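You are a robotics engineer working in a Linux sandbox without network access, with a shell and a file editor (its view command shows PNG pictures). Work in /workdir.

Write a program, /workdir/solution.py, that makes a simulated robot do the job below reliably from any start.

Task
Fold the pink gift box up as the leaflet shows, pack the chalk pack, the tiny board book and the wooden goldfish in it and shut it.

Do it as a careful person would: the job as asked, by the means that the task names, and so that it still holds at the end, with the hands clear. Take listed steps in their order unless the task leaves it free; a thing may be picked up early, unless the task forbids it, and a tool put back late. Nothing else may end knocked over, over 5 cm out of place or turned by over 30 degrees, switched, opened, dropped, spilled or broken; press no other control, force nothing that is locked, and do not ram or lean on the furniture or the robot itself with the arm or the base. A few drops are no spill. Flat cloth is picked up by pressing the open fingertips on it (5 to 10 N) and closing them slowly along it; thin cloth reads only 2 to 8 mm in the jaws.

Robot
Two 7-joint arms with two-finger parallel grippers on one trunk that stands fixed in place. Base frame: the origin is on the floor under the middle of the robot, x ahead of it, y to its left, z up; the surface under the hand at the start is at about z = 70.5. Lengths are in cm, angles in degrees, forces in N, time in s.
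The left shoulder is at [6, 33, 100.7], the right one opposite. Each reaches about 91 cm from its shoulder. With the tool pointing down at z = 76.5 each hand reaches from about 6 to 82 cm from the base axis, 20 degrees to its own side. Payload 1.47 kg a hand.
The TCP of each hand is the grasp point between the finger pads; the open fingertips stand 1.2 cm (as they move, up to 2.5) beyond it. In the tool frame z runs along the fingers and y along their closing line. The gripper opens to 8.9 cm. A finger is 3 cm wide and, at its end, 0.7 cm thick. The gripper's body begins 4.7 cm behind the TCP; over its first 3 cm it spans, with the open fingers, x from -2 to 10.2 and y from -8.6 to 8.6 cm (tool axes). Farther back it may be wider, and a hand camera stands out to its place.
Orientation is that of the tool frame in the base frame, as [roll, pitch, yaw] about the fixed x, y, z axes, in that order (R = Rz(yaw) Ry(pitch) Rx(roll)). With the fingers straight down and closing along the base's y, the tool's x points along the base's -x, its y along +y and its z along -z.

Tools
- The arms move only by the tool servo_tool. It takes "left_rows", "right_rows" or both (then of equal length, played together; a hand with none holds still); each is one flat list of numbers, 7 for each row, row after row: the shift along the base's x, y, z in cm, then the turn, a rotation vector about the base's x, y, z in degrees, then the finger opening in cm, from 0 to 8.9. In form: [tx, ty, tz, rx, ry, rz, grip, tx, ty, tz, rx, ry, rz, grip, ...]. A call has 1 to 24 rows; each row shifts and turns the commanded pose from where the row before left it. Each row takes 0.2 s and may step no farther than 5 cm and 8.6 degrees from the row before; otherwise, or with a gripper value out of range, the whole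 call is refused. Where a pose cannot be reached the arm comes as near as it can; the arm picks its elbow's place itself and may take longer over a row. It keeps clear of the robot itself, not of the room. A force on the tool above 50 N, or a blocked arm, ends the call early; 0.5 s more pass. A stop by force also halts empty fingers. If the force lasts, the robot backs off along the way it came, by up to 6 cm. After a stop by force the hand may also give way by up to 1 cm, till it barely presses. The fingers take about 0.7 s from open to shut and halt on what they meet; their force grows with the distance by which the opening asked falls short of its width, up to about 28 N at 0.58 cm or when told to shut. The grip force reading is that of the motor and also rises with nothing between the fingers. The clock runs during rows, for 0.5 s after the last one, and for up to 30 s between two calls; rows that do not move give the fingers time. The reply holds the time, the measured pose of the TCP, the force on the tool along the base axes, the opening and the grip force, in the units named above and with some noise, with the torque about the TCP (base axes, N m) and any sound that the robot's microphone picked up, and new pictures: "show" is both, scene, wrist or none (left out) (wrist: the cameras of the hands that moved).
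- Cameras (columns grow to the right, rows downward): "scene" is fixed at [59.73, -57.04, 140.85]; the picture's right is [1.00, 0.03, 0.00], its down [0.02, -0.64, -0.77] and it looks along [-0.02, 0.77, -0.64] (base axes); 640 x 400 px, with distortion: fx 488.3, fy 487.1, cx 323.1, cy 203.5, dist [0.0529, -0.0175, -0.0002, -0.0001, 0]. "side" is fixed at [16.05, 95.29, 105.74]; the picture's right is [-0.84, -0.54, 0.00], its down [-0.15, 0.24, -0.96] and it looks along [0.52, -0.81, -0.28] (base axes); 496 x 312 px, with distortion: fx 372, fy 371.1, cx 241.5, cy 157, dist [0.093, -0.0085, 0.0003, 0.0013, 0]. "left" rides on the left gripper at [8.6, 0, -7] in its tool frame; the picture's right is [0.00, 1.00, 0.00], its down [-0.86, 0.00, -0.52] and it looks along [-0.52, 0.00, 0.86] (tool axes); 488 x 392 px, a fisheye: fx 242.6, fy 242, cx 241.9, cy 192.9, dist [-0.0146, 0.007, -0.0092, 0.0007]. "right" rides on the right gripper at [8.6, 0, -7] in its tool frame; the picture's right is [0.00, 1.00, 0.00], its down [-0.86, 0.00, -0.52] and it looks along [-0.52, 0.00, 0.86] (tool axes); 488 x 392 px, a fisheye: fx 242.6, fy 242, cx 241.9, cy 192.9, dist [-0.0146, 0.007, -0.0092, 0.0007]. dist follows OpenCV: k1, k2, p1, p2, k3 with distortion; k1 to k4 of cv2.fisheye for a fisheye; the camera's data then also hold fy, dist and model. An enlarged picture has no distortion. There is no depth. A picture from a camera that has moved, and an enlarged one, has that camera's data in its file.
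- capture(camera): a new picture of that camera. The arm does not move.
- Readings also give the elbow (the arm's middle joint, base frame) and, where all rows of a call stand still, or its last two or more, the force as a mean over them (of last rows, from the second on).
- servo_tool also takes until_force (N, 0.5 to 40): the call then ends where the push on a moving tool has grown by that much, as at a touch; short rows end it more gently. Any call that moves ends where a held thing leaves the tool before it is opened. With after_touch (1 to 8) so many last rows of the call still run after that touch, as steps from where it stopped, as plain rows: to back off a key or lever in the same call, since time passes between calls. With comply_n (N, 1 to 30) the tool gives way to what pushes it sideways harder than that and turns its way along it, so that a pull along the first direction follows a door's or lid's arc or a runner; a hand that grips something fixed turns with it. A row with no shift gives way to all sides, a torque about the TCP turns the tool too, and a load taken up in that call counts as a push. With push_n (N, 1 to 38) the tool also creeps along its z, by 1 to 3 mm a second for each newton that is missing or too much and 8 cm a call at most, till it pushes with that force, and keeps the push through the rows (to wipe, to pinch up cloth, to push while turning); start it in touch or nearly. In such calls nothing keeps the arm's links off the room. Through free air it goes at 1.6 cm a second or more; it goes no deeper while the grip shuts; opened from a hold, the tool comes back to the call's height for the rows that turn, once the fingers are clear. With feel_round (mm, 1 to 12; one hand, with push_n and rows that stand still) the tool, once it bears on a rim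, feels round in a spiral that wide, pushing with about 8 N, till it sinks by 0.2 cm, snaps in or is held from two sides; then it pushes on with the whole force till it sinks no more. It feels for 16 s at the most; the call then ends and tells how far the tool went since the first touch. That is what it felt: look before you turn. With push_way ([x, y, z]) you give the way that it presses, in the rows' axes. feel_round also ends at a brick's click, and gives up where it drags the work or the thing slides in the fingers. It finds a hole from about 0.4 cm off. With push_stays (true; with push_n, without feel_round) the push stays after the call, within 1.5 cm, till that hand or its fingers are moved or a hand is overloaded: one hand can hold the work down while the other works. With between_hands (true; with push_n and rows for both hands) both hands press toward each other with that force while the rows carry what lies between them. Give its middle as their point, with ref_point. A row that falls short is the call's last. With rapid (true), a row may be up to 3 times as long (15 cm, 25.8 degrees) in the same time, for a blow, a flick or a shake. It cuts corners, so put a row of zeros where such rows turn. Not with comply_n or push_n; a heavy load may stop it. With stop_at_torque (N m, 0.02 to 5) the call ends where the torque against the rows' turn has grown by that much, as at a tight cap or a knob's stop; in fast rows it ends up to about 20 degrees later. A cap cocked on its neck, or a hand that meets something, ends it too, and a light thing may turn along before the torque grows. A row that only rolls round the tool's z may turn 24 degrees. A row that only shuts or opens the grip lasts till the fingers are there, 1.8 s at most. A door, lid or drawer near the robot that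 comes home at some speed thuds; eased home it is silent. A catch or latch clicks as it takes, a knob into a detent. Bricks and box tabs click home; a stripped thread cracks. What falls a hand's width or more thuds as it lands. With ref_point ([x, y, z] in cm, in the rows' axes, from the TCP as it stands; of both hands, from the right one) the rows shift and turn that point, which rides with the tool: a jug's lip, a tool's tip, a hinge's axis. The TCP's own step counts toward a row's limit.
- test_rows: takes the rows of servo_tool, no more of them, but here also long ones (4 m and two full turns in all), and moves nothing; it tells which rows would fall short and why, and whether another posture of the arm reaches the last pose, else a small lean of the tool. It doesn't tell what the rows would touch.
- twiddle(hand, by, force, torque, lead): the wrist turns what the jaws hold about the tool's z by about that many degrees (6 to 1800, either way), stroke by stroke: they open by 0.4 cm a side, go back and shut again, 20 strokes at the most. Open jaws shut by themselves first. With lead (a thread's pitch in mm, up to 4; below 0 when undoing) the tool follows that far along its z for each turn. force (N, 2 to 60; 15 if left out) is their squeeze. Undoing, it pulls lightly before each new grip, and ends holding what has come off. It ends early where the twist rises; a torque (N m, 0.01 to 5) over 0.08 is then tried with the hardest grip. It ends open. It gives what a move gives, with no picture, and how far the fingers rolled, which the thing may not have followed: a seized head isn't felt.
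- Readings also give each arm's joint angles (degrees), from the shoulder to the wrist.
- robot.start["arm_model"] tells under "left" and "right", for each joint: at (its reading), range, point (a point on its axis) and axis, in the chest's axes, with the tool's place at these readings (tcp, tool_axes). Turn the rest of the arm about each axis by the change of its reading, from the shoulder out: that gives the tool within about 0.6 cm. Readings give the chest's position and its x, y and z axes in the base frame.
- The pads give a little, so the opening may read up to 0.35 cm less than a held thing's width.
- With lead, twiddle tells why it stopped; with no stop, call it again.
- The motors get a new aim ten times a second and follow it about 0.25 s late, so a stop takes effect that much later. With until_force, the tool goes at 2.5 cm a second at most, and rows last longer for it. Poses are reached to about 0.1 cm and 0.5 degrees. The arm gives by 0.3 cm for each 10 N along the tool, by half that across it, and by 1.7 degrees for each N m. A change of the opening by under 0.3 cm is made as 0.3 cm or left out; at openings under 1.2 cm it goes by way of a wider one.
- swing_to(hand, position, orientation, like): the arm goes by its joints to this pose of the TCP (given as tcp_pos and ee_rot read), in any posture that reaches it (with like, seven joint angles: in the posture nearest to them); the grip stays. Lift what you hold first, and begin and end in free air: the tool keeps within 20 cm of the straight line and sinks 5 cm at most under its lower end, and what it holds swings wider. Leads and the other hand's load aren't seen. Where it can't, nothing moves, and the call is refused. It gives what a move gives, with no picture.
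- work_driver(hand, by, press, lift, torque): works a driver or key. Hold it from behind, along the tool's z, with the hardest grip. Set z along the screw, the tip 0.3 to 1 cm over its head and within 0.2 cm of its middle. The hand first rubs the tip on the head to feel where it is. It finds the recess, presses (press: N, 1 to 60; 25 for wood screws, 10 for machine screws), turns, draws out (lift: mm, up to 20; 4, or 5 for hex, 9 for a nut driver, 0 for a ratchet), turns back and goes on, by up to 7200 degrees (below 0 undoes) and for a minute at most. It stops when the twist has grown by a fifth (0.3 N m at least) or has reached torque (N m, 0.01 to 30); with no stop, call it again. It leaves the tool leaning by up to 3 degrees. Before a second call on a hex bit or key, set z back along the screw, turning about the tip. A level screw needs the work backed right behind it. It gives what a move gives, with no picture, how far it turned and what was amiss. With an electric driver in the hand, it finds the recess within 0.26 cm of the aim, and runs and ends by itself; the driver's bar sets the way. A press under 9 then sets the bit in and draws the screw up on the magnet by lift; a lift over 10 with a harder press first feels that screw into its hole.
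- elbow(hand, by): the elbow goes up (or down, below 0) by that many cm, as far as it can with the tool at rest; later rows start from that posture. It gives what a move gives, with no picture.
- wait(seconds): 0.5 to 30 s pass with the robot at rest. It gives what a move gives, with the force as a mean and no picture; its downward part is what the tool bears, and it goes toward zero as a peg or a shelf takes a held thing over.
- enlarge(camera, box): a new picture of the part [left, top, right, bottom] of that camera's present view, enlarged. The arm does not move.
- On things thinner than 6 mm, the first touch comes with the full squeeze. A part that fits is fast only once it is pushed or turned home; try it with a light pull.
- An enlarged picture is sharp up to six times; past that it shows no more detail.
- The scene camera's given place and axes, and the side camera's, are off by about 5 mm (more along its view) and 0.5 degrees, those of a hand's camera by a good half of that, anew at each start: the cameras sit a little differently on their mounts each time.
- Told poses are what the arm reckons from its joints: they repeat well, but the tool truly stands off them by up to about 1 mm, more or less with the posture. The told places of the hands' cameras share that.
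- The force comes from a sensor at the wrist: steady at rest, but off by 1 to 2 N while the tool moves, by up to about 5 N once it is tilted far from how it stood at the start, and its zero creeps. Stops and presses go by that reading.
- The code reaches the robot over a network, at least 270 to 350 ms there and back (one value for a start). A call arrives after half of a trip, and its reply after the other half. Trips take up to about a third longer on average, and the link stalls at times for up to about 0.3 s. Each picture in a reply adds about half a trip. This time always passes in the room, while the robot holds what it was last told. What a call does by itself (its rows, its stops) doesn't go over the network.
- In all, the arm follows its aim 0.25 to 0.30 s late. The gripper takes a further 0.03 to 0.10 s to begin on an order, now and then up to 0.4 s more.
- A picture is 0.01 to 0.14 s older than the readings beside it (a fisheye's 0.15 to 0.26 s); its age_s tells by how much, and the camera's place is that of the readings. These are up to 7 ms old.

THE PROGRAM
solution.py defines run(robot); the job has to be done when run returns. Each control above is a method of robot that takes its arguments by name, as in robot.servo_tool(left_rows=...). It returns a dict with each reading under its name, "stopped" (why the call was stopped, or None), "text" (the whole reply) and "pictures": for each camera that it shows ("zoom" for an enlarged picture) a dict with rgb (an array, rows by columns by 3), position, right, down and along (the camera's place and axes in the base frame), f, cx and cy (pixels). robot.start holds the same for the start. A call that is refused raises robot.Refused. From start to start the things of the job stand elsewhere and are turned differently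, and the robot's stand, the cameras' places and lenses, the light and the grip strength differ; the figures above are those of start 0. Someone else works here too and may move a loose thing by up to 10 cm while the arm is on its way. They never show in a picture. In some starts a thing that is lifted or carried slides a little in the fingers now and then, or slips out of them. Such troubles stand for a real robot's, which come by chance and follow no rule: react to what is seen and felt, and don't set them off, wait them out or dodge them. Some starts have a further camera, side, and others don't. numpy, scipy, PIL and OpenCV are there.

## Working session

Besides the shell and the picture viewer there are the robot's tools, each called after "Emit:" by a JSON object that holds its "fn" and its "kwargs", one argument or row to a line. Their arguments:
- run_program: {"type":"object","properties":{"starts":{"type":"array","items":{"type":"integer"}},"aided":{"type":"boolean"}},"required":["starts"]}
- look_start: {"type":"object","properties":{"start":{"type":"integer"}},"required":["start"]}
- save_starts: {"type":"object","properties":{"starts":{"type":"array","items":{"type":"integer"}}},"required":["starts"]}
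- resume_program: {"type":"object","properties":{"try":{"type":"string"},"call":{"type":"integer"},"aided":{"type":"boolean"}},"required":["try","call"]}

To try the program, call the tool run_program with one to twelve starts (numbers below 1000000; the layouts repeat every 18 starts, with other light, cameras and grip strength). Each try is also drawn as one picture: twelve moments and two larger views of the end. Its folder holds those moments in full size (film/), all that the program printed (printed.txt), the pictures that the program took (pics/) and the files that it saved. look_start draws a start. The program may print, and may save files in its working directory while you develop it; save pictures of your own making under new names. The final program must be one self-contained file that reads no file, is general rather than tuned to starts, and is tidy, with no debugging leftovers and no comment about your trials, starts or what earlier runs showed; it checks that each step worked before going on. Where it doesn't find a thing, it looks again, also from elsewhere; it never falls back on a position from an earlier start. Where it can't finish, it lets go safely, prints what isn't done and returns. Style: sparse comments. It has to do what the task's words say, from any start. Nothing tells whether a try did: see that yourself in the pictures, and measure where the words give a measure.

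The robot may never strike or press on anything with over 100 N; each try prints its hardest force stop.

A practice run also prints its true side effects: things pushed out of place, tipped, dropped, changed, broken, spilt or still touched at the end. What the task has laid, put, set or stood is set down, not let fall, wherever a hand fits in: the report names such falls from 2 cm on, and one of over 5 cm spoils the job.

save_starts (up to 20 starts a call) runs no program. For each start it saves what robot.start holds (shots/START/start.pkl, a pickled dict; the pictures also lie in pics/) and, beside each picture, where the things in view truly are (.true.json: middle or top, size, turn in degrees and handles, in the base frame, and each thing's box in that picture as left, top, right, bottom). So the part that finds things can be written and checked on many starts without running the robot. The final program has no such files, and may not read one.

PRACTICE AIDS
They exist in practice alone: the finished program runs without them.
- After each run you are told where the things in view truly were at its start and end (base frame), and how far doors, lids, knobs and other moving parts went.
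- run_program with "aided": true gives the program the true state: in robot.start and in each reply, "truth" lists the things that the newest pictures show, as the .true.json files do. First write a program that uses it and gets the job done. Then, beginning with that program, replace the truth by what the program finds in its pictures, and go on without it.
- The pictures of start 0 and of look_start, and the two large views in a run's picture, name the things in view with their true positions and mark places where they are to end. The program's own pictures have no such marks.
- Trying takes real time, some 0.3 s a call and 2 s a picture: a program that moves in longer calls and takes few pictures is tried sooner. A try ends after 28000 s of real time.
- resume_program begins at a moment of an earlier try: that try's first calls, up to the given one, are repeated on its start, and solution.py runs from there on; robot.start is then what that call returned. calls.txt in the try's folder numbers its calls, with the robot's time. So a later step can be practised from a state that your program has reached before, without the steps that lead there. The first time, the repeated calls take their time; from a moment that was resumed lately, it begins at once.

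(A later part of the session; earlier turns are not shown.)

```bash
cd /workdir && cat src/c_ways.py
```

```text
# ---------------------------------------------------------------- ways of the fingertips (box frame, left side)

HIGH = 26.0
BESIDE, ABOVE, LOW = vec(-99, 19, 12), vec(-99, -99, HIGH), vec(-99, -99, 12)
FINGERTIPS = np.array([(x * a, y * b, z) for a in (1, -1) for b in (1, -1) for x, y, z in (
    (1.2, 0.65, 0), (1.48, 0.65, -0.12), (1.6, 0.65, -0.4), (0.7, 1.3, -1.0))])


def between(keys, steps=6):
    return [key for a, b in zip(keys, keys[1:]) for key in np.linspace(a, b, steps, endpoint=False)] + [keys[-1]]


def porch(pose, by, side):
    """The way in to a pose: from at least so far out and up as `side` says, then along the fingers."""
    near = backed(pose, by)
    return [shifted(near, np.maximum(0, side - tips_of(near))), near]


def poke(point, normal, R):
    """Shut fingers that touch a face at this point."""
    return tips_at(point - normal * np.max(FINGERTIPS @ R.T @ normal), R, 0.0)


def pad_behind(edge, along, normal, R, grip, depth, outward):
    """The outer pad behind a panel's edge, with the fingertip `depth` past that edge."""
    if R[:, 2] @ normal < 0:
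        return tips_at(edge + depth * R[:, 2], R, grip, outward)
    return tips_at(edge - depth * along - 1.3 * abs(R[:, 0] @ normal) * normal, R, grip, outward)


def look_pose(around, height, away, askew):
    R = tool(around - askew, 18, around)
    return away * heading(around) + height * Z - R @ CAMERA, R, 8.9


USUAL = (120, 105, 90, 135, 60, 150)
LID_PRESS = tips_at(vec(-3.6, 0, 6.1), tool(90), 0.0)


def front_way(a):
    edge, axes = outside_at("front", {"front": a}, -11.15, 3.5)
    R = rot(-np.interp(a, [0, 45, 90], [30, 15, 0]) * V) @ rot(-np.interp(a, [45, 100], [0, 15]) * U) @ tool(90)
    grip = np.interp(a, [60, 110], [5.5, 3.0])
    return pad_behind(edge, -axes[:, 0], axes[:, 2], R, grip, np.interp(a, [0, 45], [2.0, 1.3]), -U)


WING_EDGE, WING_OUTWARD = vec(20.2, 10.2, 0), vec(0.948, 0.317, 0)


def prise_way(lid, past):
    """Shut fingers flat against the wing's edge, `past` beyond it."""
    point, _ = outside_at("left wing", {"lid": lid}, *(WING_EDGE - past * WING_OUTWARD)[:2])
    return poke(point, -WING_OUTWARD, tool(108.5))


def back_lift_way(a, lid):
    """The outer pad under the flap's left edge; it turns to stay flat on that edge."""
    edge, _ = outside_at("flap", {"back": a, "lid": lid}, np.interp(a, [0, 62], [23.5, 24.5]), 7.2)
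    R = rot(-34 * U) @ tool(-np.degrees(np.arctan2(sind(34) * sind(a + lid), cosd(a + lid))))
    return tips_at(edge + min(2.6, (edge[2] - 0.55) / cosd(34)) * R[:, 2], R, 4.0, U + V)


def back_way(a, lid, u, lean=0.0):
    """Shut fingers behind the lid with their tips at u; short of upright their side meets the flap's edge."""
    edge, axes = outside_at("lid", {"back": a, "lid": lid}, 26.75, -2)
    R = rot(lean * V) @ tool(0, np.clip(20 - 2 * lean, 0, 20), 90)
    if a + lid + lean < 90:
        return tips_at(edge + R @ vec(1.6, 0, 27.15 - u), R, 0.0)
    return poke(edge - (26.75 - u) * axes[:, 0], axes[:, 2], R)


def back_entry(a, lid):
    return shifted(back_way(a, lid, 23.5, -15), 2.5 * U)


def ear_way(wall, wall_angle, b):
    """Shut fingers low on the ear, where their push hardly tilts its wall."""
    ear, front = "left " + wall + " ear", wall == "front"
    point, axes = outside_at(ear, {wall: wall_angle, ear: b}, -7.4 if front else np.interp(b, [0, 50], [7.6, 7.1]), 12.1)
    toward = np.interp(b, [90, 150], [110, 95]) if front else np.interp(b, [0, 70, 150], [62, 116, 126])
    return poke(point, axes[:, 2], tool(20, 48 if front else np.interp(b, [0, 45], [48, 54]), toward))


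def lid_grip(back, lid, out=0, slant=12):
    """The pads on the lid from above; they lie across its crease with the flap."""
    point, axes = outside_at("lid", {"back": back, "lid": lid}, 20.4, 3.3)
    R = rot(min(slant, 90 - back - lid) * V) @ tool(90, out, 90)
    return tips_at(point + CARD / 2 * axes[:, 2], R, CARD)


def side_tool(out, forward):
    return rot(-out * U) @ rot(-forward * V) @ tool(0)


def side_angles(a, b):
    top = np.interp(b, [0, 26, 48, 115, 162, 180], [0, 14, 27, 97, 97, 82])
    return {"left outer": a, "left top": top, "left inner": b - top}


def side_way(a, b, depth):
    """The outer pad behind the inner wall, with the outer wall raised by a and the inner one by b more."""
    edge, axes = outside_at("left inner", side_angles(a, b), -1.5, 20.82)
    R = side_tool(38, np.interp(a, [40, 85], [0, 15]))
    return pad_behind(edge, axes[:, 1], axes[:, 2], R, 5.0, depth, V)


SIDE_KEYS = [(7, 8, 2.0), (20, 14, 2.2), (40, 20, 2.6), (90, 25, 3.0), (90, 67, 2.55), (90, 110, 2.1)]


def side_fork_way(a, b):
    """The outer finger backs the outer wall while the inner one rolls the inner wall over; the palm ends above their top."""
    point, axes = outside_at("left inner", side_angles(a, b), 1.5, 15.31 + np.interp(b, [90, 150, 180], [2.8, 3.9, 3.1]))
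    R = side_tool(np.interp(a + b, [140, 180, 225], [36, 25, 0]), 40)
    point = point - 1.3 * abs(R[:, 0] @ axes[:, 2]) * axes[:, 2]
    outer = np.interp(b, [50, 90, 120, 180], [10.4, 9.4, 9.15, 8.98]) + 8 * cosd(a)
    return tips_at(point, R, min(4.5, (outer - point[1]) / abs(R[1, 1])), -V)


def stow_pose(u, v, height, lean, grip):
    return tips_at(vec(u, v, height), tool(180, lean, 180), grip)


PEEK = stow_pose(-2, 0, 15, 15, 8.9)


def wing_way(back, lid, b):
    point, axes = outside_at("left wing", {"back": back, "lid": lid, "left wing": b}, 17.3, 11.4)
    toward = np.interp(b, [0, 70, 160], [70, 110, 135])
    return poke(point, axes[:, 2], tool(toward + 180, 68, toward))


def flap_grip(back, lid, f):
    """From the side, so that bending the flap only rolls the wrist."""
    point, axes = outside_at("flap", {"back": back, "lid": lid, "flap": f}, 25.5, 4.5)
    R = rot(-(back + lid + f - 90) * V) @ tool(90, 82, 90)
    return tips_at(point + CARD / 2 * axes[:, 2], R, CARD)


FLAP_KEYS = [(2.6, 20.5), (2.4, 19.3), (1.3, 17.8), (0.5, 16.4), (0.2, 15.4), (-0.1, 14.6)]
WEDGE_KEYS = [(16, 108, 2.5, 4.2, 15), (18, 109, 2.7, 4.2, 15), (30, 112, 4.2, 4.1, 8), (45, 117, 5.5, 4.0, 0),
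              (56, 120, 5.5, 4.0, 0), (62, 120, 5.5, 3.9, 0), (67, 119, 5.5, 3.6, 0)]
LID_KEYS = [(67, 15, 5.8, 5.5), (69, 12, 7.0, 5.5), (76, 5, 7.5, 5.2), (83, 0, 7.5, 4.5)]


def flap_way(u, z):
    """The front finger presses the flap down; the back one waits behind the lid."""
    return tips_at(vec(u, 1.15, z), tool(90, np.interp(z, [14.6, 19.3], [15, 28]), 90), 7.0, -U)


def wedge_way(lid, flap, on_lid, on_flap, out):
    """One fingertip on the lid and one on the flap, each so far from the crease between them."""
    angles = {"back": 90, "lid": lid, "flap": flap}
    a, b = outside_at("lid", angles, 21.55 - on_lid, 1)[0], outside_at("flap", angles, 21.55 + on_flap, 1)[0]
    tilt = rot(-np.degrees(np.arctan2(a[2] - b[2], a[0] - b[0])) * V)
    return tips_at(a + tilt @ Z * 1.25 * sind(out), tilt @ tool(90, out, 90), np.linalg.norm(a - b), U)


def lid_way(lid, lean, grip, on_lid):
    point, _ = outside_at("lid", {"back": 90, "lid": lid}, 21.55 - on_lid, 1)
    return tips_at(point, rot(-lean * V) @ tool(90), grip, U)


# How the other hand holds the box, and from which side it comes; a hold with an opening is a pinch.
Hold = namedtuple("Hold", "pose side opening", defaults=(BESIDE, None))
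DRAG = Hold(tips_at(vec(8.3, 8.3, CARD), tool(90), 7.0), LOW)
HOLD_MIDDLE = Hold(poke(vec(2.8, 1.0, CARD), -Z, tool(0, 40, 90)))
HOLD_FLOOR = Hold(poke(vec(0.7, 6.0, CARD), -Z, tool(228, 40, 90)))
HOLD_SIDE = Hold(poke(vec(0.3, 13.8, CARD), -Z, tool(0, 40, 90)))
CLAMP = Hold(tips_at(vec(-5.4, 4.2, 3.2), tool(90, 30, 90), CARD), BESIDE, 3.5)
SIDE_CLAMP = Hold(tips_at(vec(-0.7, 8.5, 4.5), tool(0, 47, 180), 0.9), BESIDE, 3.5)
LID_CLAMP = Hold(lid_grip(90, 0, 35), ABOVE, 6.0)
BACKING = Hold(poke(vec(5.4, 0, 4.3), -U, tool(-30, 60, 55)))


# ---------------------------------------------------------------- where the box has to lie for each step

class Needs:
    """Poses of the working hand, holds of the other one, and spots (u, v) that must be on the table or past its edge."""

    def __init__(self, work, holds, on_table=((-5.4, 4.2), (-5.4, -4.2)), off_table=(), least_x=0.0):
        self.work, self.holds, self.least_x = work, holds, least_x
        self.other = [pose for hold in holds for pose in entered([hold.pose], 8 if hold.opening else 6, hold.side)]
        self.on_table, self.off_table = (np.array([(*p, 0) for p in spots]).reshape(-1, 3) for spots in (on_table, off_table))

    def ways(self, s):
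        return [(hand, way) for hand, way in ((s, self.work), (-s, self.other)) if way]

    def lack_of_room(self, s, places, room, margin):
        body = np.array([(0, 1, 2.4), (0, -1, 2.4), (0, 8.6, -6), (0, -8.6, -6), (10.4, 0, -8), (0, 0, -20)])
        points = [pose[0] + (body + np.outer([1, -1, 0, 0, 0, 0], V) * pose[2] / 2) @ pose[1].T
                  for pose in (Box(0, 0, 0).world(way, hand) for hand, way in self.ways(s)) for pose in pose]
        lack = np.maximum(0, 1.8 + margin - room.clearance(placed(np.concatenate(points) - TABLE * Z, places)).min(1))
        lack += np.maximum(0, self.least_x + margin - places[:, 0]) / 3
        on, off = (placed(spots * (1, s, 1), places)[..., 0] - room.edge for spots in (self.on_table, self.off_table))
        return lack + np.maximum(0, 0.3 + 0.7 * margin - on).sum(1) + np.maximum(0, off + 0.9 + 0.9 * margin).sum(1)

    def lack_of_reach(self, s, places, arms, margin):
        return sum(arms[hand].shortfall([pose for place in places for pose in Box(*place).world(way, hand)], 0.7 + 1.8 * margin)
                   .reshape(len(places), -1).max(1) for hand, way in self.ways(s))


def placed(points, places):
    """Points of the box frame in the base frame, for each of several places of the box."""
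    turns = Rotation.from_euler("z", places[:, 2:], degrees=True).as_matrix()
    return points @ turns.mT + np.c_[places[:, :2], np.full(len(places), TABLE)][:, None]


def entered(way, by, side):
    return porch(way[0], by, side) + way


FOR_FRONT = Needs(entered([shifted(front_way(0), -2 * U)] + [front_way(a) for a in (45, 90, 148)], 2, LOW),
                  [HOLD_MIDDLE], on_table=[(-2, 0)], off_table=[(-10, 1.9), (-10, 5.1)])
FOR_BACK = Needs(entered([prise_way(0, -2.5)], 0, LOW) + entered([shifted(back_lift_way(0, 12), 2.5 * V), back_lift_way(63, 35)], 0, LOW)
                 + entered([back_entry(22, 19), back_way(22, 19, 23.5), back_way(98, 33, 24)], 0, LOW + 10 * Z)
                 + entered([back_way(68, 17, 12, 24), back_way(148, 12, 11.6, 5)], 0, ABOVE),
                 [HOLD_MIDDLE, HOLD_FLOOR, HOLD_SIDE], on_table=[(-1, 0), (-2, -7), (-2, -14.2)])
FOR_EARS = Needs([pose for wall in ("back", "front") for pose in entered([ear_way(wall, 85, b) for b in (-20, 30, 90, 158)], 7, BESIDE)],
                 [CLAMP], least_x=47.0)
FOR_SIDE = Needs(entered([shifted(side_way(*SIDE_KEYS[0]), V)] + [side_way(*key) for key in SIDE_KEYS[2:]], 5, BESIDE)
                 + [side_fork_way(25, 57), side_fork_way(90, 120)] + entered([side_fork_way(90, 180)], 6, BESIDE), [CLAMP])
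FOR_SQUARING = Needs(entered([lid_grip(70, -4), lid_grip(85, 22), lid_grip(98, -20)], 7, ABOVE), [CLAMP], on_table=[(-5.4, -4.2), (-2, 4.2)])
FOR_PACKING = Needs([stow_pose(0.7, v, z, lean, 5) for v, lean in ((-2.9, 10), (2.9, 10), (0, 20)) for z in (1.2, 9)] + [PEEK], [])
FOR_WING = Needs(entered([wing_way(90, 0, b) for b in (-25, 70, 165)], 7, BESIDE), [LID_CLAMP])
FOR_FLAP = Needs(entered([flap_grip(90, 0, 0), flap_grip(90, 0, 92)], 9, BESIDE), [SIDE_CLAMP])
FOR_SHUTTING = Needs(entered([flap_way(*FLAP_KEYS[0]), flap_way(*FLAP_KEYS[-1]), wedge_way(*WEDGE_KEYS[3]), LID_PRESS], 4.5, ABOVE),
                     [BACKING._replace(pose=shifted(BACKING.pose, 2 * U))], on_table=[(-7, 0), (-4.5, 9), (-4.5, -9)])
```

```bash
cd /workdir && ls runs | tail -12; d=runs/073_start131; grep -n "pack the\|couldn't\|Not done" $d/log.txt | head -20; grep -n "pack" $d/trace.txt | sed -n 1,70p | cut -c1-220
```

```text
071_start0
071_start16
071_start5
071_start7
072_start109
072_start110
072_start113
072_start124
073_start111
073_start112
073_start114
073_start131
60:# pack the chalk pack 0 n 244 t 731.3
66:pack the chalk pack: the right hand can't reach
74:# pack the tiny board book 0 n 278 t 827.5
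80:pack the tiny board book: the right hand can't reach
89:# pack the tiny board book 1 n 312 t 935.9
94:# pack the wooden goldfish 0 n 329 t 983.1
96:pack the wooden goldfish: the right hand can't reach
105:# pack the wooden goldfish 1 n 347 t 1034.1
110:pack the wooden goldfish: the right hand can't reach
5:  toy chalk pack n 2 None ([66.7, -10.1, 71.9], 81)
8:  toy chalk pack n 2 [ 66.45 -10.1   81.57   7.91   4.14] ([66.7, -10.1, 71.9], 81)
278:# pack the chalk pack 0 n 244 t 731.3
280:     245 t736 pack/bring/ease:1131 L3 [-5.36  3.93  3.15] F[1 0 3] w0.30 q[-12,27,-7,121,45,49,43]   
281:     246 t739 pack/bring/take_along/stand_back/go_to_look:1013 L0 [-5.4   3.82  3.14] F[ 0 -1  4] w0.30 R7 [ -8.1  -24.42  27.49] F[1 1 0] w8.88 q[40,21,-3,90,17,57,96]   
282:     247 t743 pack/bring/look/views:996 L14 [-5.49  3.94  3.14] F[-1  2  6] w0.30 q[3,19,6,135,70,25,58] R14 [-9.43 -7.75 27.5 ] F[1 1 0] w8.88 q[40,21,-3,90,17,57,96]   
284:     249 t748 pack/let_go/leave:988 L11 [-5.44 18.94 11.83] F[0 0 0] w4.00 q[-8,-3,-8,146,46,43,62]   
285:     250 t750 pack/stand_back/go_to_look:1013 L7 [ 4.92  8.79 27.62] F[-1 -1  0] w8.88 q[-3,14,-1,96,18,75,74]   
286:     251 t755 pack/take:1526 R21 [ -4.85 -30.53   7.6 ] F[1 0 0] w6.59 q[18,51,9,68,-16,67,-50]   
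287:     252 t756 pack/take/views:996 R2 [ -4.86 -30.49   7.57] F[1 0 0] w6.59 q[18,51,9,68,-16,67,-50]   
288:  toy chalk pack n 252 [ 66.58 -10.21  81.25   8.12   4.18] ([66.7, -10.2, 71.9], 81)
289:     253 t759 pack/take:1536 R3 [ -4.84 -30.68   3.64] F[1 0 0] w5.81 q[18,54,8,70,-17,63,-49]   
290:     254 t761 pack/take:1536 R6 [ -4.78 -30.74   1.46] F[1 1 0] w5.81 q[18,56,8,70,-17,61,-49] {'until_force': 5}  
291:     255 t763 pack/take:1541 R7 [ -4.81 -30.76   1.24] F[1 1 0] w4.22 q[18,56,8,70,-17,61,-49]   
292:     256 t769 pack/stow:1559 R24 [ -3.81 -29.7    4.42] F[ 1  0 -1] w4.22 q[32,48,-12,80,6,50,61]   
293:     257 t773 pack/stow:1559 R16 [ -1.01 -26.98   4.44] F[ 1  0 -1] w4.22 q[45,52,-30,81,33,45,161]   
294:     258 t774 pack/stow/views:996 L2 [ 4.99  8.8  27.63] F[0 0 0] w8.88 q[-3,14,-1,96,18,75,74]   
296:   ! 260 pack/stow:1566 ['right hand out of reach, approached as far as the arm can: row 16 (row 16: joint 7 at its end (1 is at the shoulder); short by 1.8']
297:     260 t780 pack/stow:1566 R19 [-1.13 -0.91  8.16] F[ 1  1 -1] w4.22 q[77,88,-92,56,90,83,176]   
298:   ! 261 pack/put_back:1582 ['right hand out of reach, approached as far as the arm can: row 2 (row 2: joint 7 at its end (1 is at the shoulder); short by 3.0 c']
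299:     261 t781 pack/put_back:1582 R19 [-1.12 -1.14  9.12] F[ 1  1 -1] w4.22 q[77,87,-92,57,89,84,176]   
300:pack the chalk pack: the right hand can't reach
322:  toy chalk pack n 277 [58.9  18.58 26.57  6.15  4.25] ([57.9, 18.2, 71.6], 25)
323:# pack the tiny board book 0 n 278 t 827.5
325:     279 t837 pack/take:1526 R24 [  2.02 -22.52  13.55] F[1 0 0] w8.21 q[12,50,20,68,-9,53,-45]   
326:     280 t842 pack/take:1526 R22 [  3.81 -23.64   8.12] F[1 0 0] w7.58 q[21,66,-1,45,22,66,95]   
327:     281 t843 pack/take/views:996 R2 [  3.77 -23.61   8.08] F[1 0 0] w7.58 q[21,66,-1,45,22,66,95]   
329:     282 t849 pack/take:1526 R24 [  3.85 -23.52   7.92] F[ 1  0 -1] w7.58 q[16,61,18,55,-13,57,-58]   
330:     283 t853 pack/take:1526 R14 [  3.89 -23.37   7.78] F[ 1  1 -1] w7.58 q[13,63,29,56,-34,59,-147]   
331:     284 t854 pack/take/views:996 R2 [  3.91 -23.4    7.83] F[1 1 0] w7.58 q[13,62,29,56,-34,59,-146]   
333:     285 t856 pack/take:1536 R3 [  4.19 -23.51   3.87] F[1 1 0] w6.88 q[14,67,28,54,-34,56,-146]   
334:     286 t858 pack/take:1536 R6 [  4.2  -23.47   1.61] F[1 0 0] w6.88 q[14,69,27,54,-35,55,-146] {'until_force': 5}  
335:     287 t861 pack/take:1541 R7 [  4.26 -23.5    1.31] F[1 0 0] w5.22 q[14,69,27,54,-35,55,-146]   
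336:     288 t866 pack/stow:1559 R24 [  1.34 -27.06   4.48] F[ 1  0 -1] w5.22 q[18,54,10,72,-13,46,-42]   
337:     289 t872 pack/stow:1559 R24 [ -0.89 -27.03   4.47] F[ 1  1 -1] w5.22 q[40,51,-21,80,23,42,109]   
338:     290 t875 pack/stow:1559 R8 [ -1.09 -26.98   4.42] F[ 1  0 -1] w5.22 q[46,54,-31,80,34,45,160]   
339:     291 t876 pack/stow/views:996 L2 [ 5.08  8.89 27.81] F[0 0 0] w8.88 q[-2,14,-2,96,19,75,74]   
341:   ! 293 pack/stow:1566 ['right hand out of reach, approached as far as the arm can: row 17 (row 17: joint 7 at its end (1 is at the shoulder); short by 0.8']
342:     293 t881 pack/stow:1566 R17 [-0.09 -2.43  7.92] F[ 1  0 -1] w5.22 q[75,88,-92,55,90,83,175]   
343:   ! 294 pack/stow:1566 ['right hand out of reach, approached as far as the arm can: row 8 (row 8: joint 7 at its end (1 is at the shoulder); short by 0.5 c']
344:     294 t884 pack/stow:1566 R13 [ 0.13 -2.22  4.71] F[ 1  1 -1] w5.22 q[74,90,-89,54,90,80,175] {'until_force': 4}  
345:   ! 295 pack/put_back:1582 ['right hand out of reach, approached as far as the arm can: row 13 (row 13: joint 7 at its end (1 is at the shoulder); short by 0.6']
346:     295 t887 pack/put_back:1582 R15 [  4.18 -22.03   8.77] F[ 1  1 -1] w5.22 q[58,88,-93,53,91,83,176]   
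347:pack the tiny board book: the right hand can't reach
366:  toy chalk pack n 309 [58.89 18.52 25.02  6.19  4.23] ([57.9, 18.2, 71.6], 25)
368:  toy chalk pack n 311 [58.75 18.46 24.78  6.36  4.3 ] ([57.9, 18.2, 71.6], 25)
370:  toy chalk pack n 312 [58.73 18.57 23.96  6.27  4.47] ([57.9, 18.2, 71.6], 25)
371:# pack the tiny board book 1 n 312 t 935.9
373:     313 t940 pack/stand_back/go_to_look:1013 L5 [ 0.03 18.28 27.85] F[0 0 0] w8.88 q[-5,-8,-7,123,19,62,94]   
374:     314 t943 pack/take:1526 R11 [  4.19 -23.42   7.81] F[ 1  0 -1] w7.58 q[26,60,2,55,-6,55,-158]   
375:     315 t944 pack/take/views:996 R2 [  4.21 -23.4    7.86] F[1 0 0] w7.58 q[26,60,2,56,-6,55,-158]   
377:     316 t950 pack/take:1526 R24 [  4.07 -22.9    8.03] F[1 0 0] w7.58 q[30,64,-15,48,28,64,-5]   
378:     317 t954 pack/take:1526 R14 [  3.97 -22.07   8.26] F[1 1 1] w7.58 q[29,68,-21,42,41,71,90]   
379:     318 t956 pack/take/views:996 R2 [  3.86 -22.14   8.09] F[ 1  1 -1] w7.58 q[29,68,-21,42,41,71,90]   
381:     319 t958 pack/take:1536 R3 [  3.6  -22.09   4.07] F[1 1 0] w6.77 q[29,71,-20,43,42,68,87]   
382:     320 t960 pack/take:1536 R6 [  3.6  -22.07   1.84] F[1 1 0] w6.77 q[29,73,-19,42,42,66,87] {'until_force': 5}  
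383:     321 t963 pack/take:1541 R7 [  3.64 -21.98   1.59] F[1 1 0] w5.22 q[29,73,-19,42,42,66,87]   
384:     322 t968 pack/stow:1559 R20 [ -0.99 -27.1    4.4 ] F[1 1 0] w5.22 q[57,54,-40,91,56,34,146]   
385:   elbow 323 pack/stow:1559 right 7 [ 57  54 -40  91  56  34 146] [ 40  46 -18  94  28  24 161] 1.6s
386:     323 t970 pack/stow:1559 L0 [ 0.01 18.26 27.85] F[0 0 0] w8.88 R0 [ -0.99 -27.04   4.42] F[1 0 0] w5.22   
387:     324 t971 pack/stow/views:996 L2 [ 0.02 18.26 27.84] F[0 0 0] w8.88 q[-5,-8,-7,123,19,62,94]   
389:     326 t976 pack/stow:1566 R17 [ 0.7  -2.35  7.65] F[1 0 0] w5.22 q[80,69,-60,71,60,50,176]   
390:     327 t979 pack/stow:1566 R12 [ 0.76 -2.43  2.9 ] F[1 1 0] w5.22 q[78,73,-56,70,62,46,175] {'until_force': 4} STOP 
394:# pack the wooden goldfish 0 n 329 t 983.1
395:     330 t986 pack/stand_back/go_to_look:1013 L5 [ 5.18  8.9  27.74] F[0 0 0] w8.88 q[-2,14,-3,96,19,75,73]   
396:   ! 331 pack/push_aside:1595 ['right hand out of reach, approached as far as the arm can: row 3 (row 3: joint 7 at its end (1 is at the shoulder); short by 1.0 c']
397:     331 t988 pack/push_aside:1595 R11 [-1.72  0.1  14.23] F[1 0 0] w7.07 q[84,85,-95,64,88,82,176]   
398:pack the wooden goldfish: the right hand can't reach
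421:# pack the wooden goldfish 1 n 347 t 1034.1
423:     348 t1038 pack/stand_back/go_to_look:1013 L5 [-0.02 18.28 27.86] F[0 0 0] w8.88 q[-4,-8,-8,123,19,62,94]   
```

```bash
cd /workdir && cat src/b_sight.py src/b_tfit.py
```

```text
# ---------------------------------------------------------------- pictures

CELL = 0.25
CORNER = vec(25, -55)
GROUND = np.stack(np.meshgrid(np.arange(25, 105, CELL), np.arange(-55, 75, CELL), [0.0], indexing="ij"), -1)[:, :, 0]


def sample(image, pixels):
    flat = pixels.reshape(-1, pixels.shape[-2], 2).astype(np.float32)
    return cv2.remap(image, flat[..., 0], flat[..., 1], cv2.INTER_LINEAR).reshape(pixels.shape[:-1] + image.shape[2:])


def pinkness(rgb):
    r, g, b = np.moveaxis(np.log(rgb + 3), -1, 0)
    return r + b - 2 * g


class View:
    """A hand camera's picture; `mount` is the shift and turn by which that camera is off its told place."""

    def __init__(self, picture, mount, other_hand):
        self.picture, self.mount, self.other_hand = picture, mount, other_hand
        self.rgb = cv2.GaussianBlur(picture["rgb"].astype(np.float32), (0, 0), 0.7)
        self.axes = Rotation.from_matrix(np.array([picture[k] for k in ("right", "down", "along")]).T).as_matrix()
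        self.centre, self.focal = vec(picture["cx"], picture["cy"]), vec(picture["f"], picture["fy"])
        rows, columns = np.indices(self.rgb.shape[:2])
        x, y = (columns - self.centre[0]) / self.focal[0], (rows - self.centre[1]) / self.focal[1]
        between_fingers = (np.abs(x) < 0.28) & (y < 0.56)
        self.open = ((np.hypot(x, y) < 0.98) & ((y < 0.11) | between_fingers)).astype(np.float32)

    @property
    def position(self):
        return self.picture["position"] + self.axes @ self.mount[:3]

    def project(self, points):
        local = (points - self.position) @ (self.axes @ rot(self.mount[3:]))
        radius = np.hypot(local[..., 0], local[..., 1]) + 1e-9
        angle = np.arctan2(radius, local[..., 2])
        bent = np.minimum(angle, 1.2)
        angle = angle * (1 + bent ** 2 * np.polyval(self.picture["dist"][::-1], bent ** 2))
        return self.centre + self.focal * local[..., :2] * (angle / radius)[..., None]

    def from_above(self, height):
        """The picture laid on a level plane, and where it shows that plane."""
        pixels = self.project(GROUND + height * Z)
        return sample(self.rgb, pixels), sample(self.open, pixels) > 0.99


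def cells(points):
    index = np.round((points[..., :2] - CORNER) / CELL).astype(int)
    return tuple(np.clip(index[..., i], 0, GROUND.shape[i] - 1) for i in (0, 1))


def stamp(outlines, yaw, radius):
    mask, n = np.zeros((2 * radius + 1,) * 2, np.uint8), radius
    for outline in outlines:
        points = np.asarray(outline) @ rot(yaw * Z)[:2, :2].T / CELL + n
        cv2.fillPoly(mask, [np.round(points[:, ::-1] * 16).astype(np.int32)], 1, shift=4)
    return mask.astype(np.float32)


def match(evidence, outlines, yaws, rim):
    """Where a flat shape lies best: evidence for it inside, against it in a rim all round. Returns x, y, yaw, score."""
    radius = int((max(np.linalg.norm(o, axis=1).max() for o in outlines) + rim) / CELL) + 2
    padded, best = np.pad(evidence.astype(np.float32), radius), (0, 0, 0, -1)
    for yaw in yaws:
        inside = stamp(outlines, yaw, radius)
        around = cv2.dilate(inside, np.ones((int(2 * rim / CELL) + 1,) * 2)) - inside
        scores = cv2.matchTemplate(padded, (inside / inside.sum() - around / around.sum()) / 2, cv2.TM_CCORR)
        at = np.unravel_index(scores.argmax(), scores.shape)
        if scores[at] > best[3]:
            best = (*GROUND[at][:2], yaw, scores[at])
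    return vec(*best)


def rectangle(length, width):
    return np.array([(1, 1), (-1, 1), (-1, -1), (1, -1)]) * (length / 2, width / 2)


TRAY_SHAPE = rectangle(27, 20)


def find_blank(views):
    evidence = np.zeros(GROUND.shape[:2])
    for view in views:
        rgb, seen = view.from_above(TABLE + CARD)
        evidence += seen * np.clip((pinkness(rgb) - 0.08) / 0.1, -1, 1)
    outlines = [panel[3] for panel in PANELS.values()]
    yaw = match(np.clip(evidence, -1, 1), outlines, range(-180, 180, 8), 2.0)[2]
    found = match(np.clip(evidence, -1, 1), outlines, yaw + np.arange(-5, 6), 2.0)
    return found[:3] if found[3] > 0.65 else None


def footprint(outlines, place, rim=0.0):
    mask = np.zeros(GROUND.shape[:2], np.uint8)
    for outline in outlines:
        points = (np.asarray(outline) @ rot(place[2] * Z)[:2, :2].T + place[:2] - CORNER) / CELL
        cv2.fillPoly(mask, [np.round(points[:, ::-1] * 16).astype(np.int32)], 1, shift=4)
    return distance_to(mask > 0) <= rim


def distance_to(mask):
    return cv2.distanceTransform((~mask).astype(np.uint8), cv2.DIST_L2, 5) * CELL


class Room:
    """The table's near edge, the tray, and how far each spot is from the tray and from other things."""

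    def __init__(self, views, place):
        flat = [panel[3] for panel in PANELS.values()]
        blank = footprint(flat, place, 1.5)
        tint, seen = self.off_table_colour(views, footprint(flat, place, 5) & ~blank & (GROUND[..., 0] > place[0] - 4))
        lighter = np.where(seen & ~blank, np.clip(tint[..., 0], 0, 0.25), np.nan)[:, np.abs(GROUND[0, :, 1] - place[1]) < 30]
        rows = np.array([np.median(row[~np.isnan(row)]) if (~np.isnan(row)).sum() > 20 else 0.25 for row in lighter])
        steps = np.convolve(np.pad(rows, 6, "edge"), [-1] * 6 + [0] + [1] * 6, "valid")
        self.edge = GROUND[np.argmax(steps * (GROUND[:, 0, 0] < place[0])), 0, 0]
        table = seen & ~blank & (GROUND[..., 0] > self.edge + 1)
        odd = np.clip(np.linalg.norm(tint, axis=-1) / 0.06 - 1, -1, 1)
        self.tray = match(table * odd - 0.5 * blank, [TRAY_SHAPE], range(0, 180, 3), 1.5)
        tray = footprint([TRAY_SHAPE], self.tray, 0.3)
        things = table & (np.linalg.norm(tint, axis=-1) > 0.13) & ~footprint([TRAY_SHAPE], self.tray, 2.5)
        self.from_things = distance_to(cv2.morphologyEx(things.astype(np.uint8), cv2.MORPH_OPEN, np.ones((5, 5))) > 0)
        self.from_tray = distance_to(tray) - distance_to(~tray)

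    @staticmethod
    def off_table_colour(views, table):
        """Each spot's colour against that of the table, from the view that is nearest to it."""
        total, weight = np.zeros(GROUND.shape[:2] + (2,)), np.zeros(GROUND.shape[:2] + (1,))
        for view in views:
            rgb, seen = view.from_above(TABLE)
            rgb = cv2.GaussianBlur(rgb, (0, 0), 1.2)
            colour = np.stack([pinkness(rgb), np.log((rgb[..., 0] + 3) / (rgb[..., 1] + 3))], -1)
            if (seen & table).sum() > 300:
                nearness = seen[..., None] * (40 / np.linalg.norm(GROUND + TABLE * Z - view.position, axis=-1, keepdims=True)) ** 12
                total += (colour - np.median(colour[seen & table], axis=0)) * nearness
                weight += nearness
        return total / (weight + 1e-12), weight[..., 0] > 0

    def clearance(self, points):
        """How far points in the base frame are from other things, and the low ones from the tray with its toys."""
        at = cells(points)
        return np.minimum(self.from_things[at] - 1, np.maximum(self.from_tray[at], points[..., 2] - TRAY - 1.7))


def toy_mask(toy, rgb):
    r, g, b = np.moveaxis(np.log(rgb + 3), -1, 0)
    if toy == "chalk pack":
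        return (b - r > 0.25) & (b - g > 0.1)
    return (r - g > 0.38) & (g - b > 0.45) if toy == "wooden goldfish" else (g - r > 0.25) & (g - b > 0.2)


def find_toy(toy, view, floor, where):
    """Middle, heading of the long side, length and width of a toy that lies on this floor, within the mask `where`."""
    length, width, height = TOYS[toy]
    rgb, seen = view.from_above(floor + 0.8 * height)
    mask = cv2.morphologyEx((toy_mask(toy, rgb) & seen).astype(np.uint8), cv2.MORPH_CLOSE, np.ones((3, 3)))
    whole, best = distance_to(~seen) > 0.5, (0.4, None)
    for contour in cv2.findContours(mask, cv2.RETR_EXTERNAL, cv2.CHAIN_APPROX_NONE)[0]:
        at = contour[:, 0, 1], contour[:, 0, 0]
        if len(contour) < 30 or not whole[at].all() or where[at].mean() < 0.6:
            continue
        middle, sides, yaw = cv2.minAreaRect(GROUND[at][:, :2].astype(np.float32))
        misfit = abs(np.log(max(sides) / (length + 0.3))) + abs(np.log(max(min(sides), 0.1) / (width + 0.3)))
        if misfit < best[0]:
            best = (misfit, vec(*middle, yaw + 90 * (sides[1] > sides[0]), max(sides), min(sides)))
    return best[1]


# ---------------------------------------------------------------- fitting the box to pictures

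def _creased(name):
    """For each stretch of a panel's rim, whether another panel joins it there."""
    middles = (RIMS[name] + FOLLOWING[name])[:, :2] / 2
    others = [np.float32(panel[3]) for other, panel in PANELS.items() if name == panel[0] or other == PANELS[name][0]]
    return np.array([any(cv2.pointPolygonTest(o, tuple(m), True) > -0.02 for o in others) for m in middles])


def _mark(u0, u1, v0, v1, shade):
    return _rim([(u0, v0), (u1, v0), (u1, v1), (u0, v1)], 3.0), shade


MARKS = {("floor", True): [_mark(1.75 * a, 3.95 * a, 7.95 * b, 8.3 * b, 0) for a in (1, -1) for b in (1, -1)],
         ("lid", False): [_mark(18.2, 19.8, -7.8, 7.8, 0), _mark(11.2, 21.5, 3.85, 5.5, 0),
                          _mark(12.6, 14.4, -4.2, 0.5, 110), _mark(15.4, 17.2, -5.3, 1.6, 110)]}
FOLLOWING = {name: np.roll(rim, -1, 0) for name, rim in RIMS.items()}
CREASED = {name: _creased(name) for name in PANELS}
OUTWARD = {name: np.cross(FOLLOWING[name] - rim, Z) * cv2.contourArea(np.float32(rim[:, :2]), True) for name, rim in RIMS.items()}
SOFT = 0.3
HAND_PARTS = [((-1.8, 1.8), (1.5, 5.4), (2.7, -5)), ((-6, 4), (5.4, 5.2), (-4.5, -16)),
              ((3, 10.8), (2.4, 2.4), (-6, -13)), ((-5, 5), (5, 6), (-15, -34))]


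class Silhouette:
    """How pink each pixel of a view is, to be compared with the box drawn as that camera would see it."""
    FINE = 3

    def __init__(self, view):
        self.view, self.clear = view, view.open.copy()
        p, R, grip = view.other_hand
        for xs, ys, zs in HAND_PARTS:
            corners = np.array([(x, side * (y + grip / 2), z) for x in xs for y, z in zip(ys, zs) for side in (1, -1)])
            self.blot(self.clear, p + corners @ R.T)
        pink = pinkness(view.rgb)
        bright = view.rgb.sum(-1) > 45
        level = np.percentile(pink[(pink > 0.12) & bright & (self.clear > 0)].tolist() + [0.3], 35)
        smooth, near = cv2.blur(pink, (3, 3)), np.ones((7, 7))
        ground = np.minimum(cv2.erode(smooth, near), level - 0.3)
        self.pink = np.clip((pink - ground) / (level - ground), 0, 1) * (cv2.dilate(smooth * bright, near) > level - 0.12)
        self.window = self.blur = self.open = None

    def blot(self, mask, points):
        cv2.fillConvexPoly(mask, cv2.convexHull(self.view.project(points).round().astype(np.int32)), 0)

    def frame(self, box, blur):
        """Sets the part of the picture that counts; toys and deep shade inside the box don't."""
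        outside, near = np.ones_like(self.clear), np.ones((5, 5))
        if min(box.angles["left outer"], box.angles["right outer"]) > 35 and box.angles["lid"] < 60:
            self.blot(outside, box.point(np.c_[rectangle(9.8, 15.4), [5.5] * 4]))
        patches = cv2.dilate(cv2.erode((self.pink < 0.6) * (1 - outside), near), near, iterations=2)
        self.open = self.clear * (1 - patches)
        pixels, pad = self.view.project(box.point(box.outline())), 12 + 2 * blur ** 2
        low = np.clip(pixels.min(0) - pad, 0, np.array(self.pink.shape[::-1]) - 20).astype(int)
        high = np.maximum(pixels.max(0) + pad, low + 20).astype(int)
        self.window, self.blur = (slice(low[1], high[1]), slice(low[0], high[0])), blur

    def draw(self, box):
        eye, slabs = box.local(self.view.position), []
        for name, (R, t) in panel_frames(box.angles).items():
            rim, seen_from = RIMS[name], (eye - t) @ R
            half, facing = Z * CARD / 2 * np.sign(seen_from[2]), np.sum((seen_from - rim) * OUTWARD[name], 1) > 0
            sides = np.stack([rim + half, rim - half, FOLLOWING[name] - half, FOLLOWING[name] + half], 1)
            face = 255 if half[2] > 0 else np.interp(-unit(seen_from - rim.mean(0))[2], [0.05, 0.2], [60, 255])
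            shapes = [(rim[None] + half, face), (sides[facing & CREASED[name]], 255), (sides[facing & ~CREASED[name]], 90)]
            shapes += [(mark[None] + half, shade) for mark, shade in MARKS.get((name, half[2] > 0), ())]
            middle = t + R @ rim.mean(0)
            slabs.append((np.linalg.norm(middle - eye) + 100 * (middle[2] < 0.7), [(t + points @ R.T, shade) for points, shade in shapes]))
        shapes = [shape for _, shapes in sorted(slabs, key=lambda slab: -slab[0]) for shape in shapes if len(shape[0])]
        pixels = self.view.project(box.point(np.concatenate([points.reshape(-1, 3) for points, _ in shapes])))
        pixels = (((pixels - (self.window[1].start, self.window[0].start) + 0.5) * self.FINE - 0.5) * 16).round().astype(np.int32)
        canvas = np.zeros(np.multiply(self.pink[self.window].shape, self.FINE), np.uint8)
        for (points, shade), part in zip(shapes, np.split(pixels, np.cumsum([points.size // 3 for points, _ in shapes]))):
            cv2.fillPoly(canvas, part.reshape(len(points), -1, 2), shade, shift=4)
        return cv2.resize(canvas, None, fx=1 / self.FINE, fy=1 / self.FINE, interpolation=cv2.INTER_AREA).astype(np.float32) / 255

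    def misfit(self, box):
        drawn = np.maximum(0, 1.25 * cv2.GaussianBlur(self.draw(box), (0, 0), 1.15) - 0.25)
        error = (drawn - self.pink[self.window]) * self.open[self.window]
        step = max(1, int(self.blur))
        return cv2.GaussianBlur(error, (0, 0), self.blur)[::step, ::step].ravel() * step

    def mismatch(self, box):
        """The share of the drawn box that isn't pink in the picture."""
        drawn = (cv2.erode(self.draw(box), np.ones((3, 3))) > 0.95) * self.open[self.window]
        return np.sum(drawn * (self.pink[self.window] < 0.3)) / max(drawn.sum(), 1) + (drawn.sum() < 800)


def cost_of(error, surprise):
    return np.sum(np.hypot(error, SOFT) - SOFT) * 2 * SOFT + np.sum(surprise ** 2)


def least_misfit(misfit, x, belief, spread, nudge, rounds):
    """Gauss-Newton from x, given a belief that holds to within `spread`; large errors count for less."""
    error = misfit(x)
    for _ in range(rounds):
        J = np.array([(misfit(x + step) - misfit(x - step)) / (2 * step.sum()) for step in np.diag(nudge)])
        weighted = J * (SOFT / np.hypot(error, SOFT))
        step = -np.linalg.solve(weighted @ J.T + np.diag(spread ** -2.0), weighted @ error + (x - belief) / spread ** 2)
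        tried = [(x + f * step, misfit(x + f * step)) for f in (0.5, 1, 2)] + [(x, error)]
        before, (x, error) = x, min(tried, key=lambda pair: cost_of(pair[1], (pair[0] - belief) / spread))
        if np.abs((x - before) / nudge).max() < 0.25:
            break
    return x


def misfits(silhouettes, box):
    return np.concatenate([silhouette.misfit(box) for silhouette in silhouettes])


def calibrate(box, silhouettes, mounts):
    """Finds the place of the flat blank together with the true mounts of the hands' cameras."""
    def misfit(x):
        mounts[1][:], mounts[-1][:] = x[3:9], x[9:]
        return misfits(silhouettes, Box(*x[:3]))

    x = belief = np.r_[box.place, np.zeros(12)]
    for blur in (3, 1.2):
        for silhouette in silhouettes:
            silhouette.frame(box, blur)
        nudge = blur * np.r_[0.1, 0.1, 0.35, ([0.1] * 3 + [0.17] * 3) * 2]
        x = least_misfit(misfit, x, belief, np.r_[3, 3, 5, [0.3] * 12], nudge, 3)
    misfit(x)
    box.place = x[:3]
    return max(silhouette.mismatch(box) for silhouette in silhouettes)


def fit_box(box, silhouettes, loose):
    """The box as the pictures show it; `loose` gives the angles that may be off, and by how much."""
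    names = list(loose)

    def box_of(x):
        return Box(*x[:3], box.angles | dict(zip(names, x[3:])))

    def misfit(x):
        return misfits(silhouettes, box_of(x))

    belief = x = np.r_[box.place, [box.angles[name] for name in names]]
    spread, nudge = np.r_[2, 2, 5, list(loose.values())], np.r_[0.12, 0.12, 0.5, [1.5] * len(names)]
    for blur in (5, 2.2, 1):
        for silhouette in silhouettes:
            silhouette.frame(box_of(x), blur)
        for i in 3 + np.flatnonzero(spread[3:] > 10) if blur > 1 else ():
            options = [np.where(np.arange(len(x)) == i, angle, x) for angle in np.arange(0, 121, 2 * blur)] + [x]
            x = min(options, key=lambda option: cost_of(misfit(option), (option - belief) / spread))
        x = least_misfit(misfit, x, belief, spread, nudge * blur, 4)
    return box_of(x)


def search_box(box, silhouettes):
    """The best of a coarse grid of places round the last one."""
    for silhouette in silhouettes:
        silhouette.frame(box, 8)
    shifts = [(x, y, yaw) for x in span(-12, 12, 3) for y in span(-12, 12, 3) for yaw in (-24, 0, 24)]
    return best_of([Box(*(box.place + shift), box.angles) for shift in shifts], silhouettes)


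def best_of(boxes, silhouettes):
    return min(boxes, key=lambda box: cost_of(misfits(silhouettes, box), 0))
```

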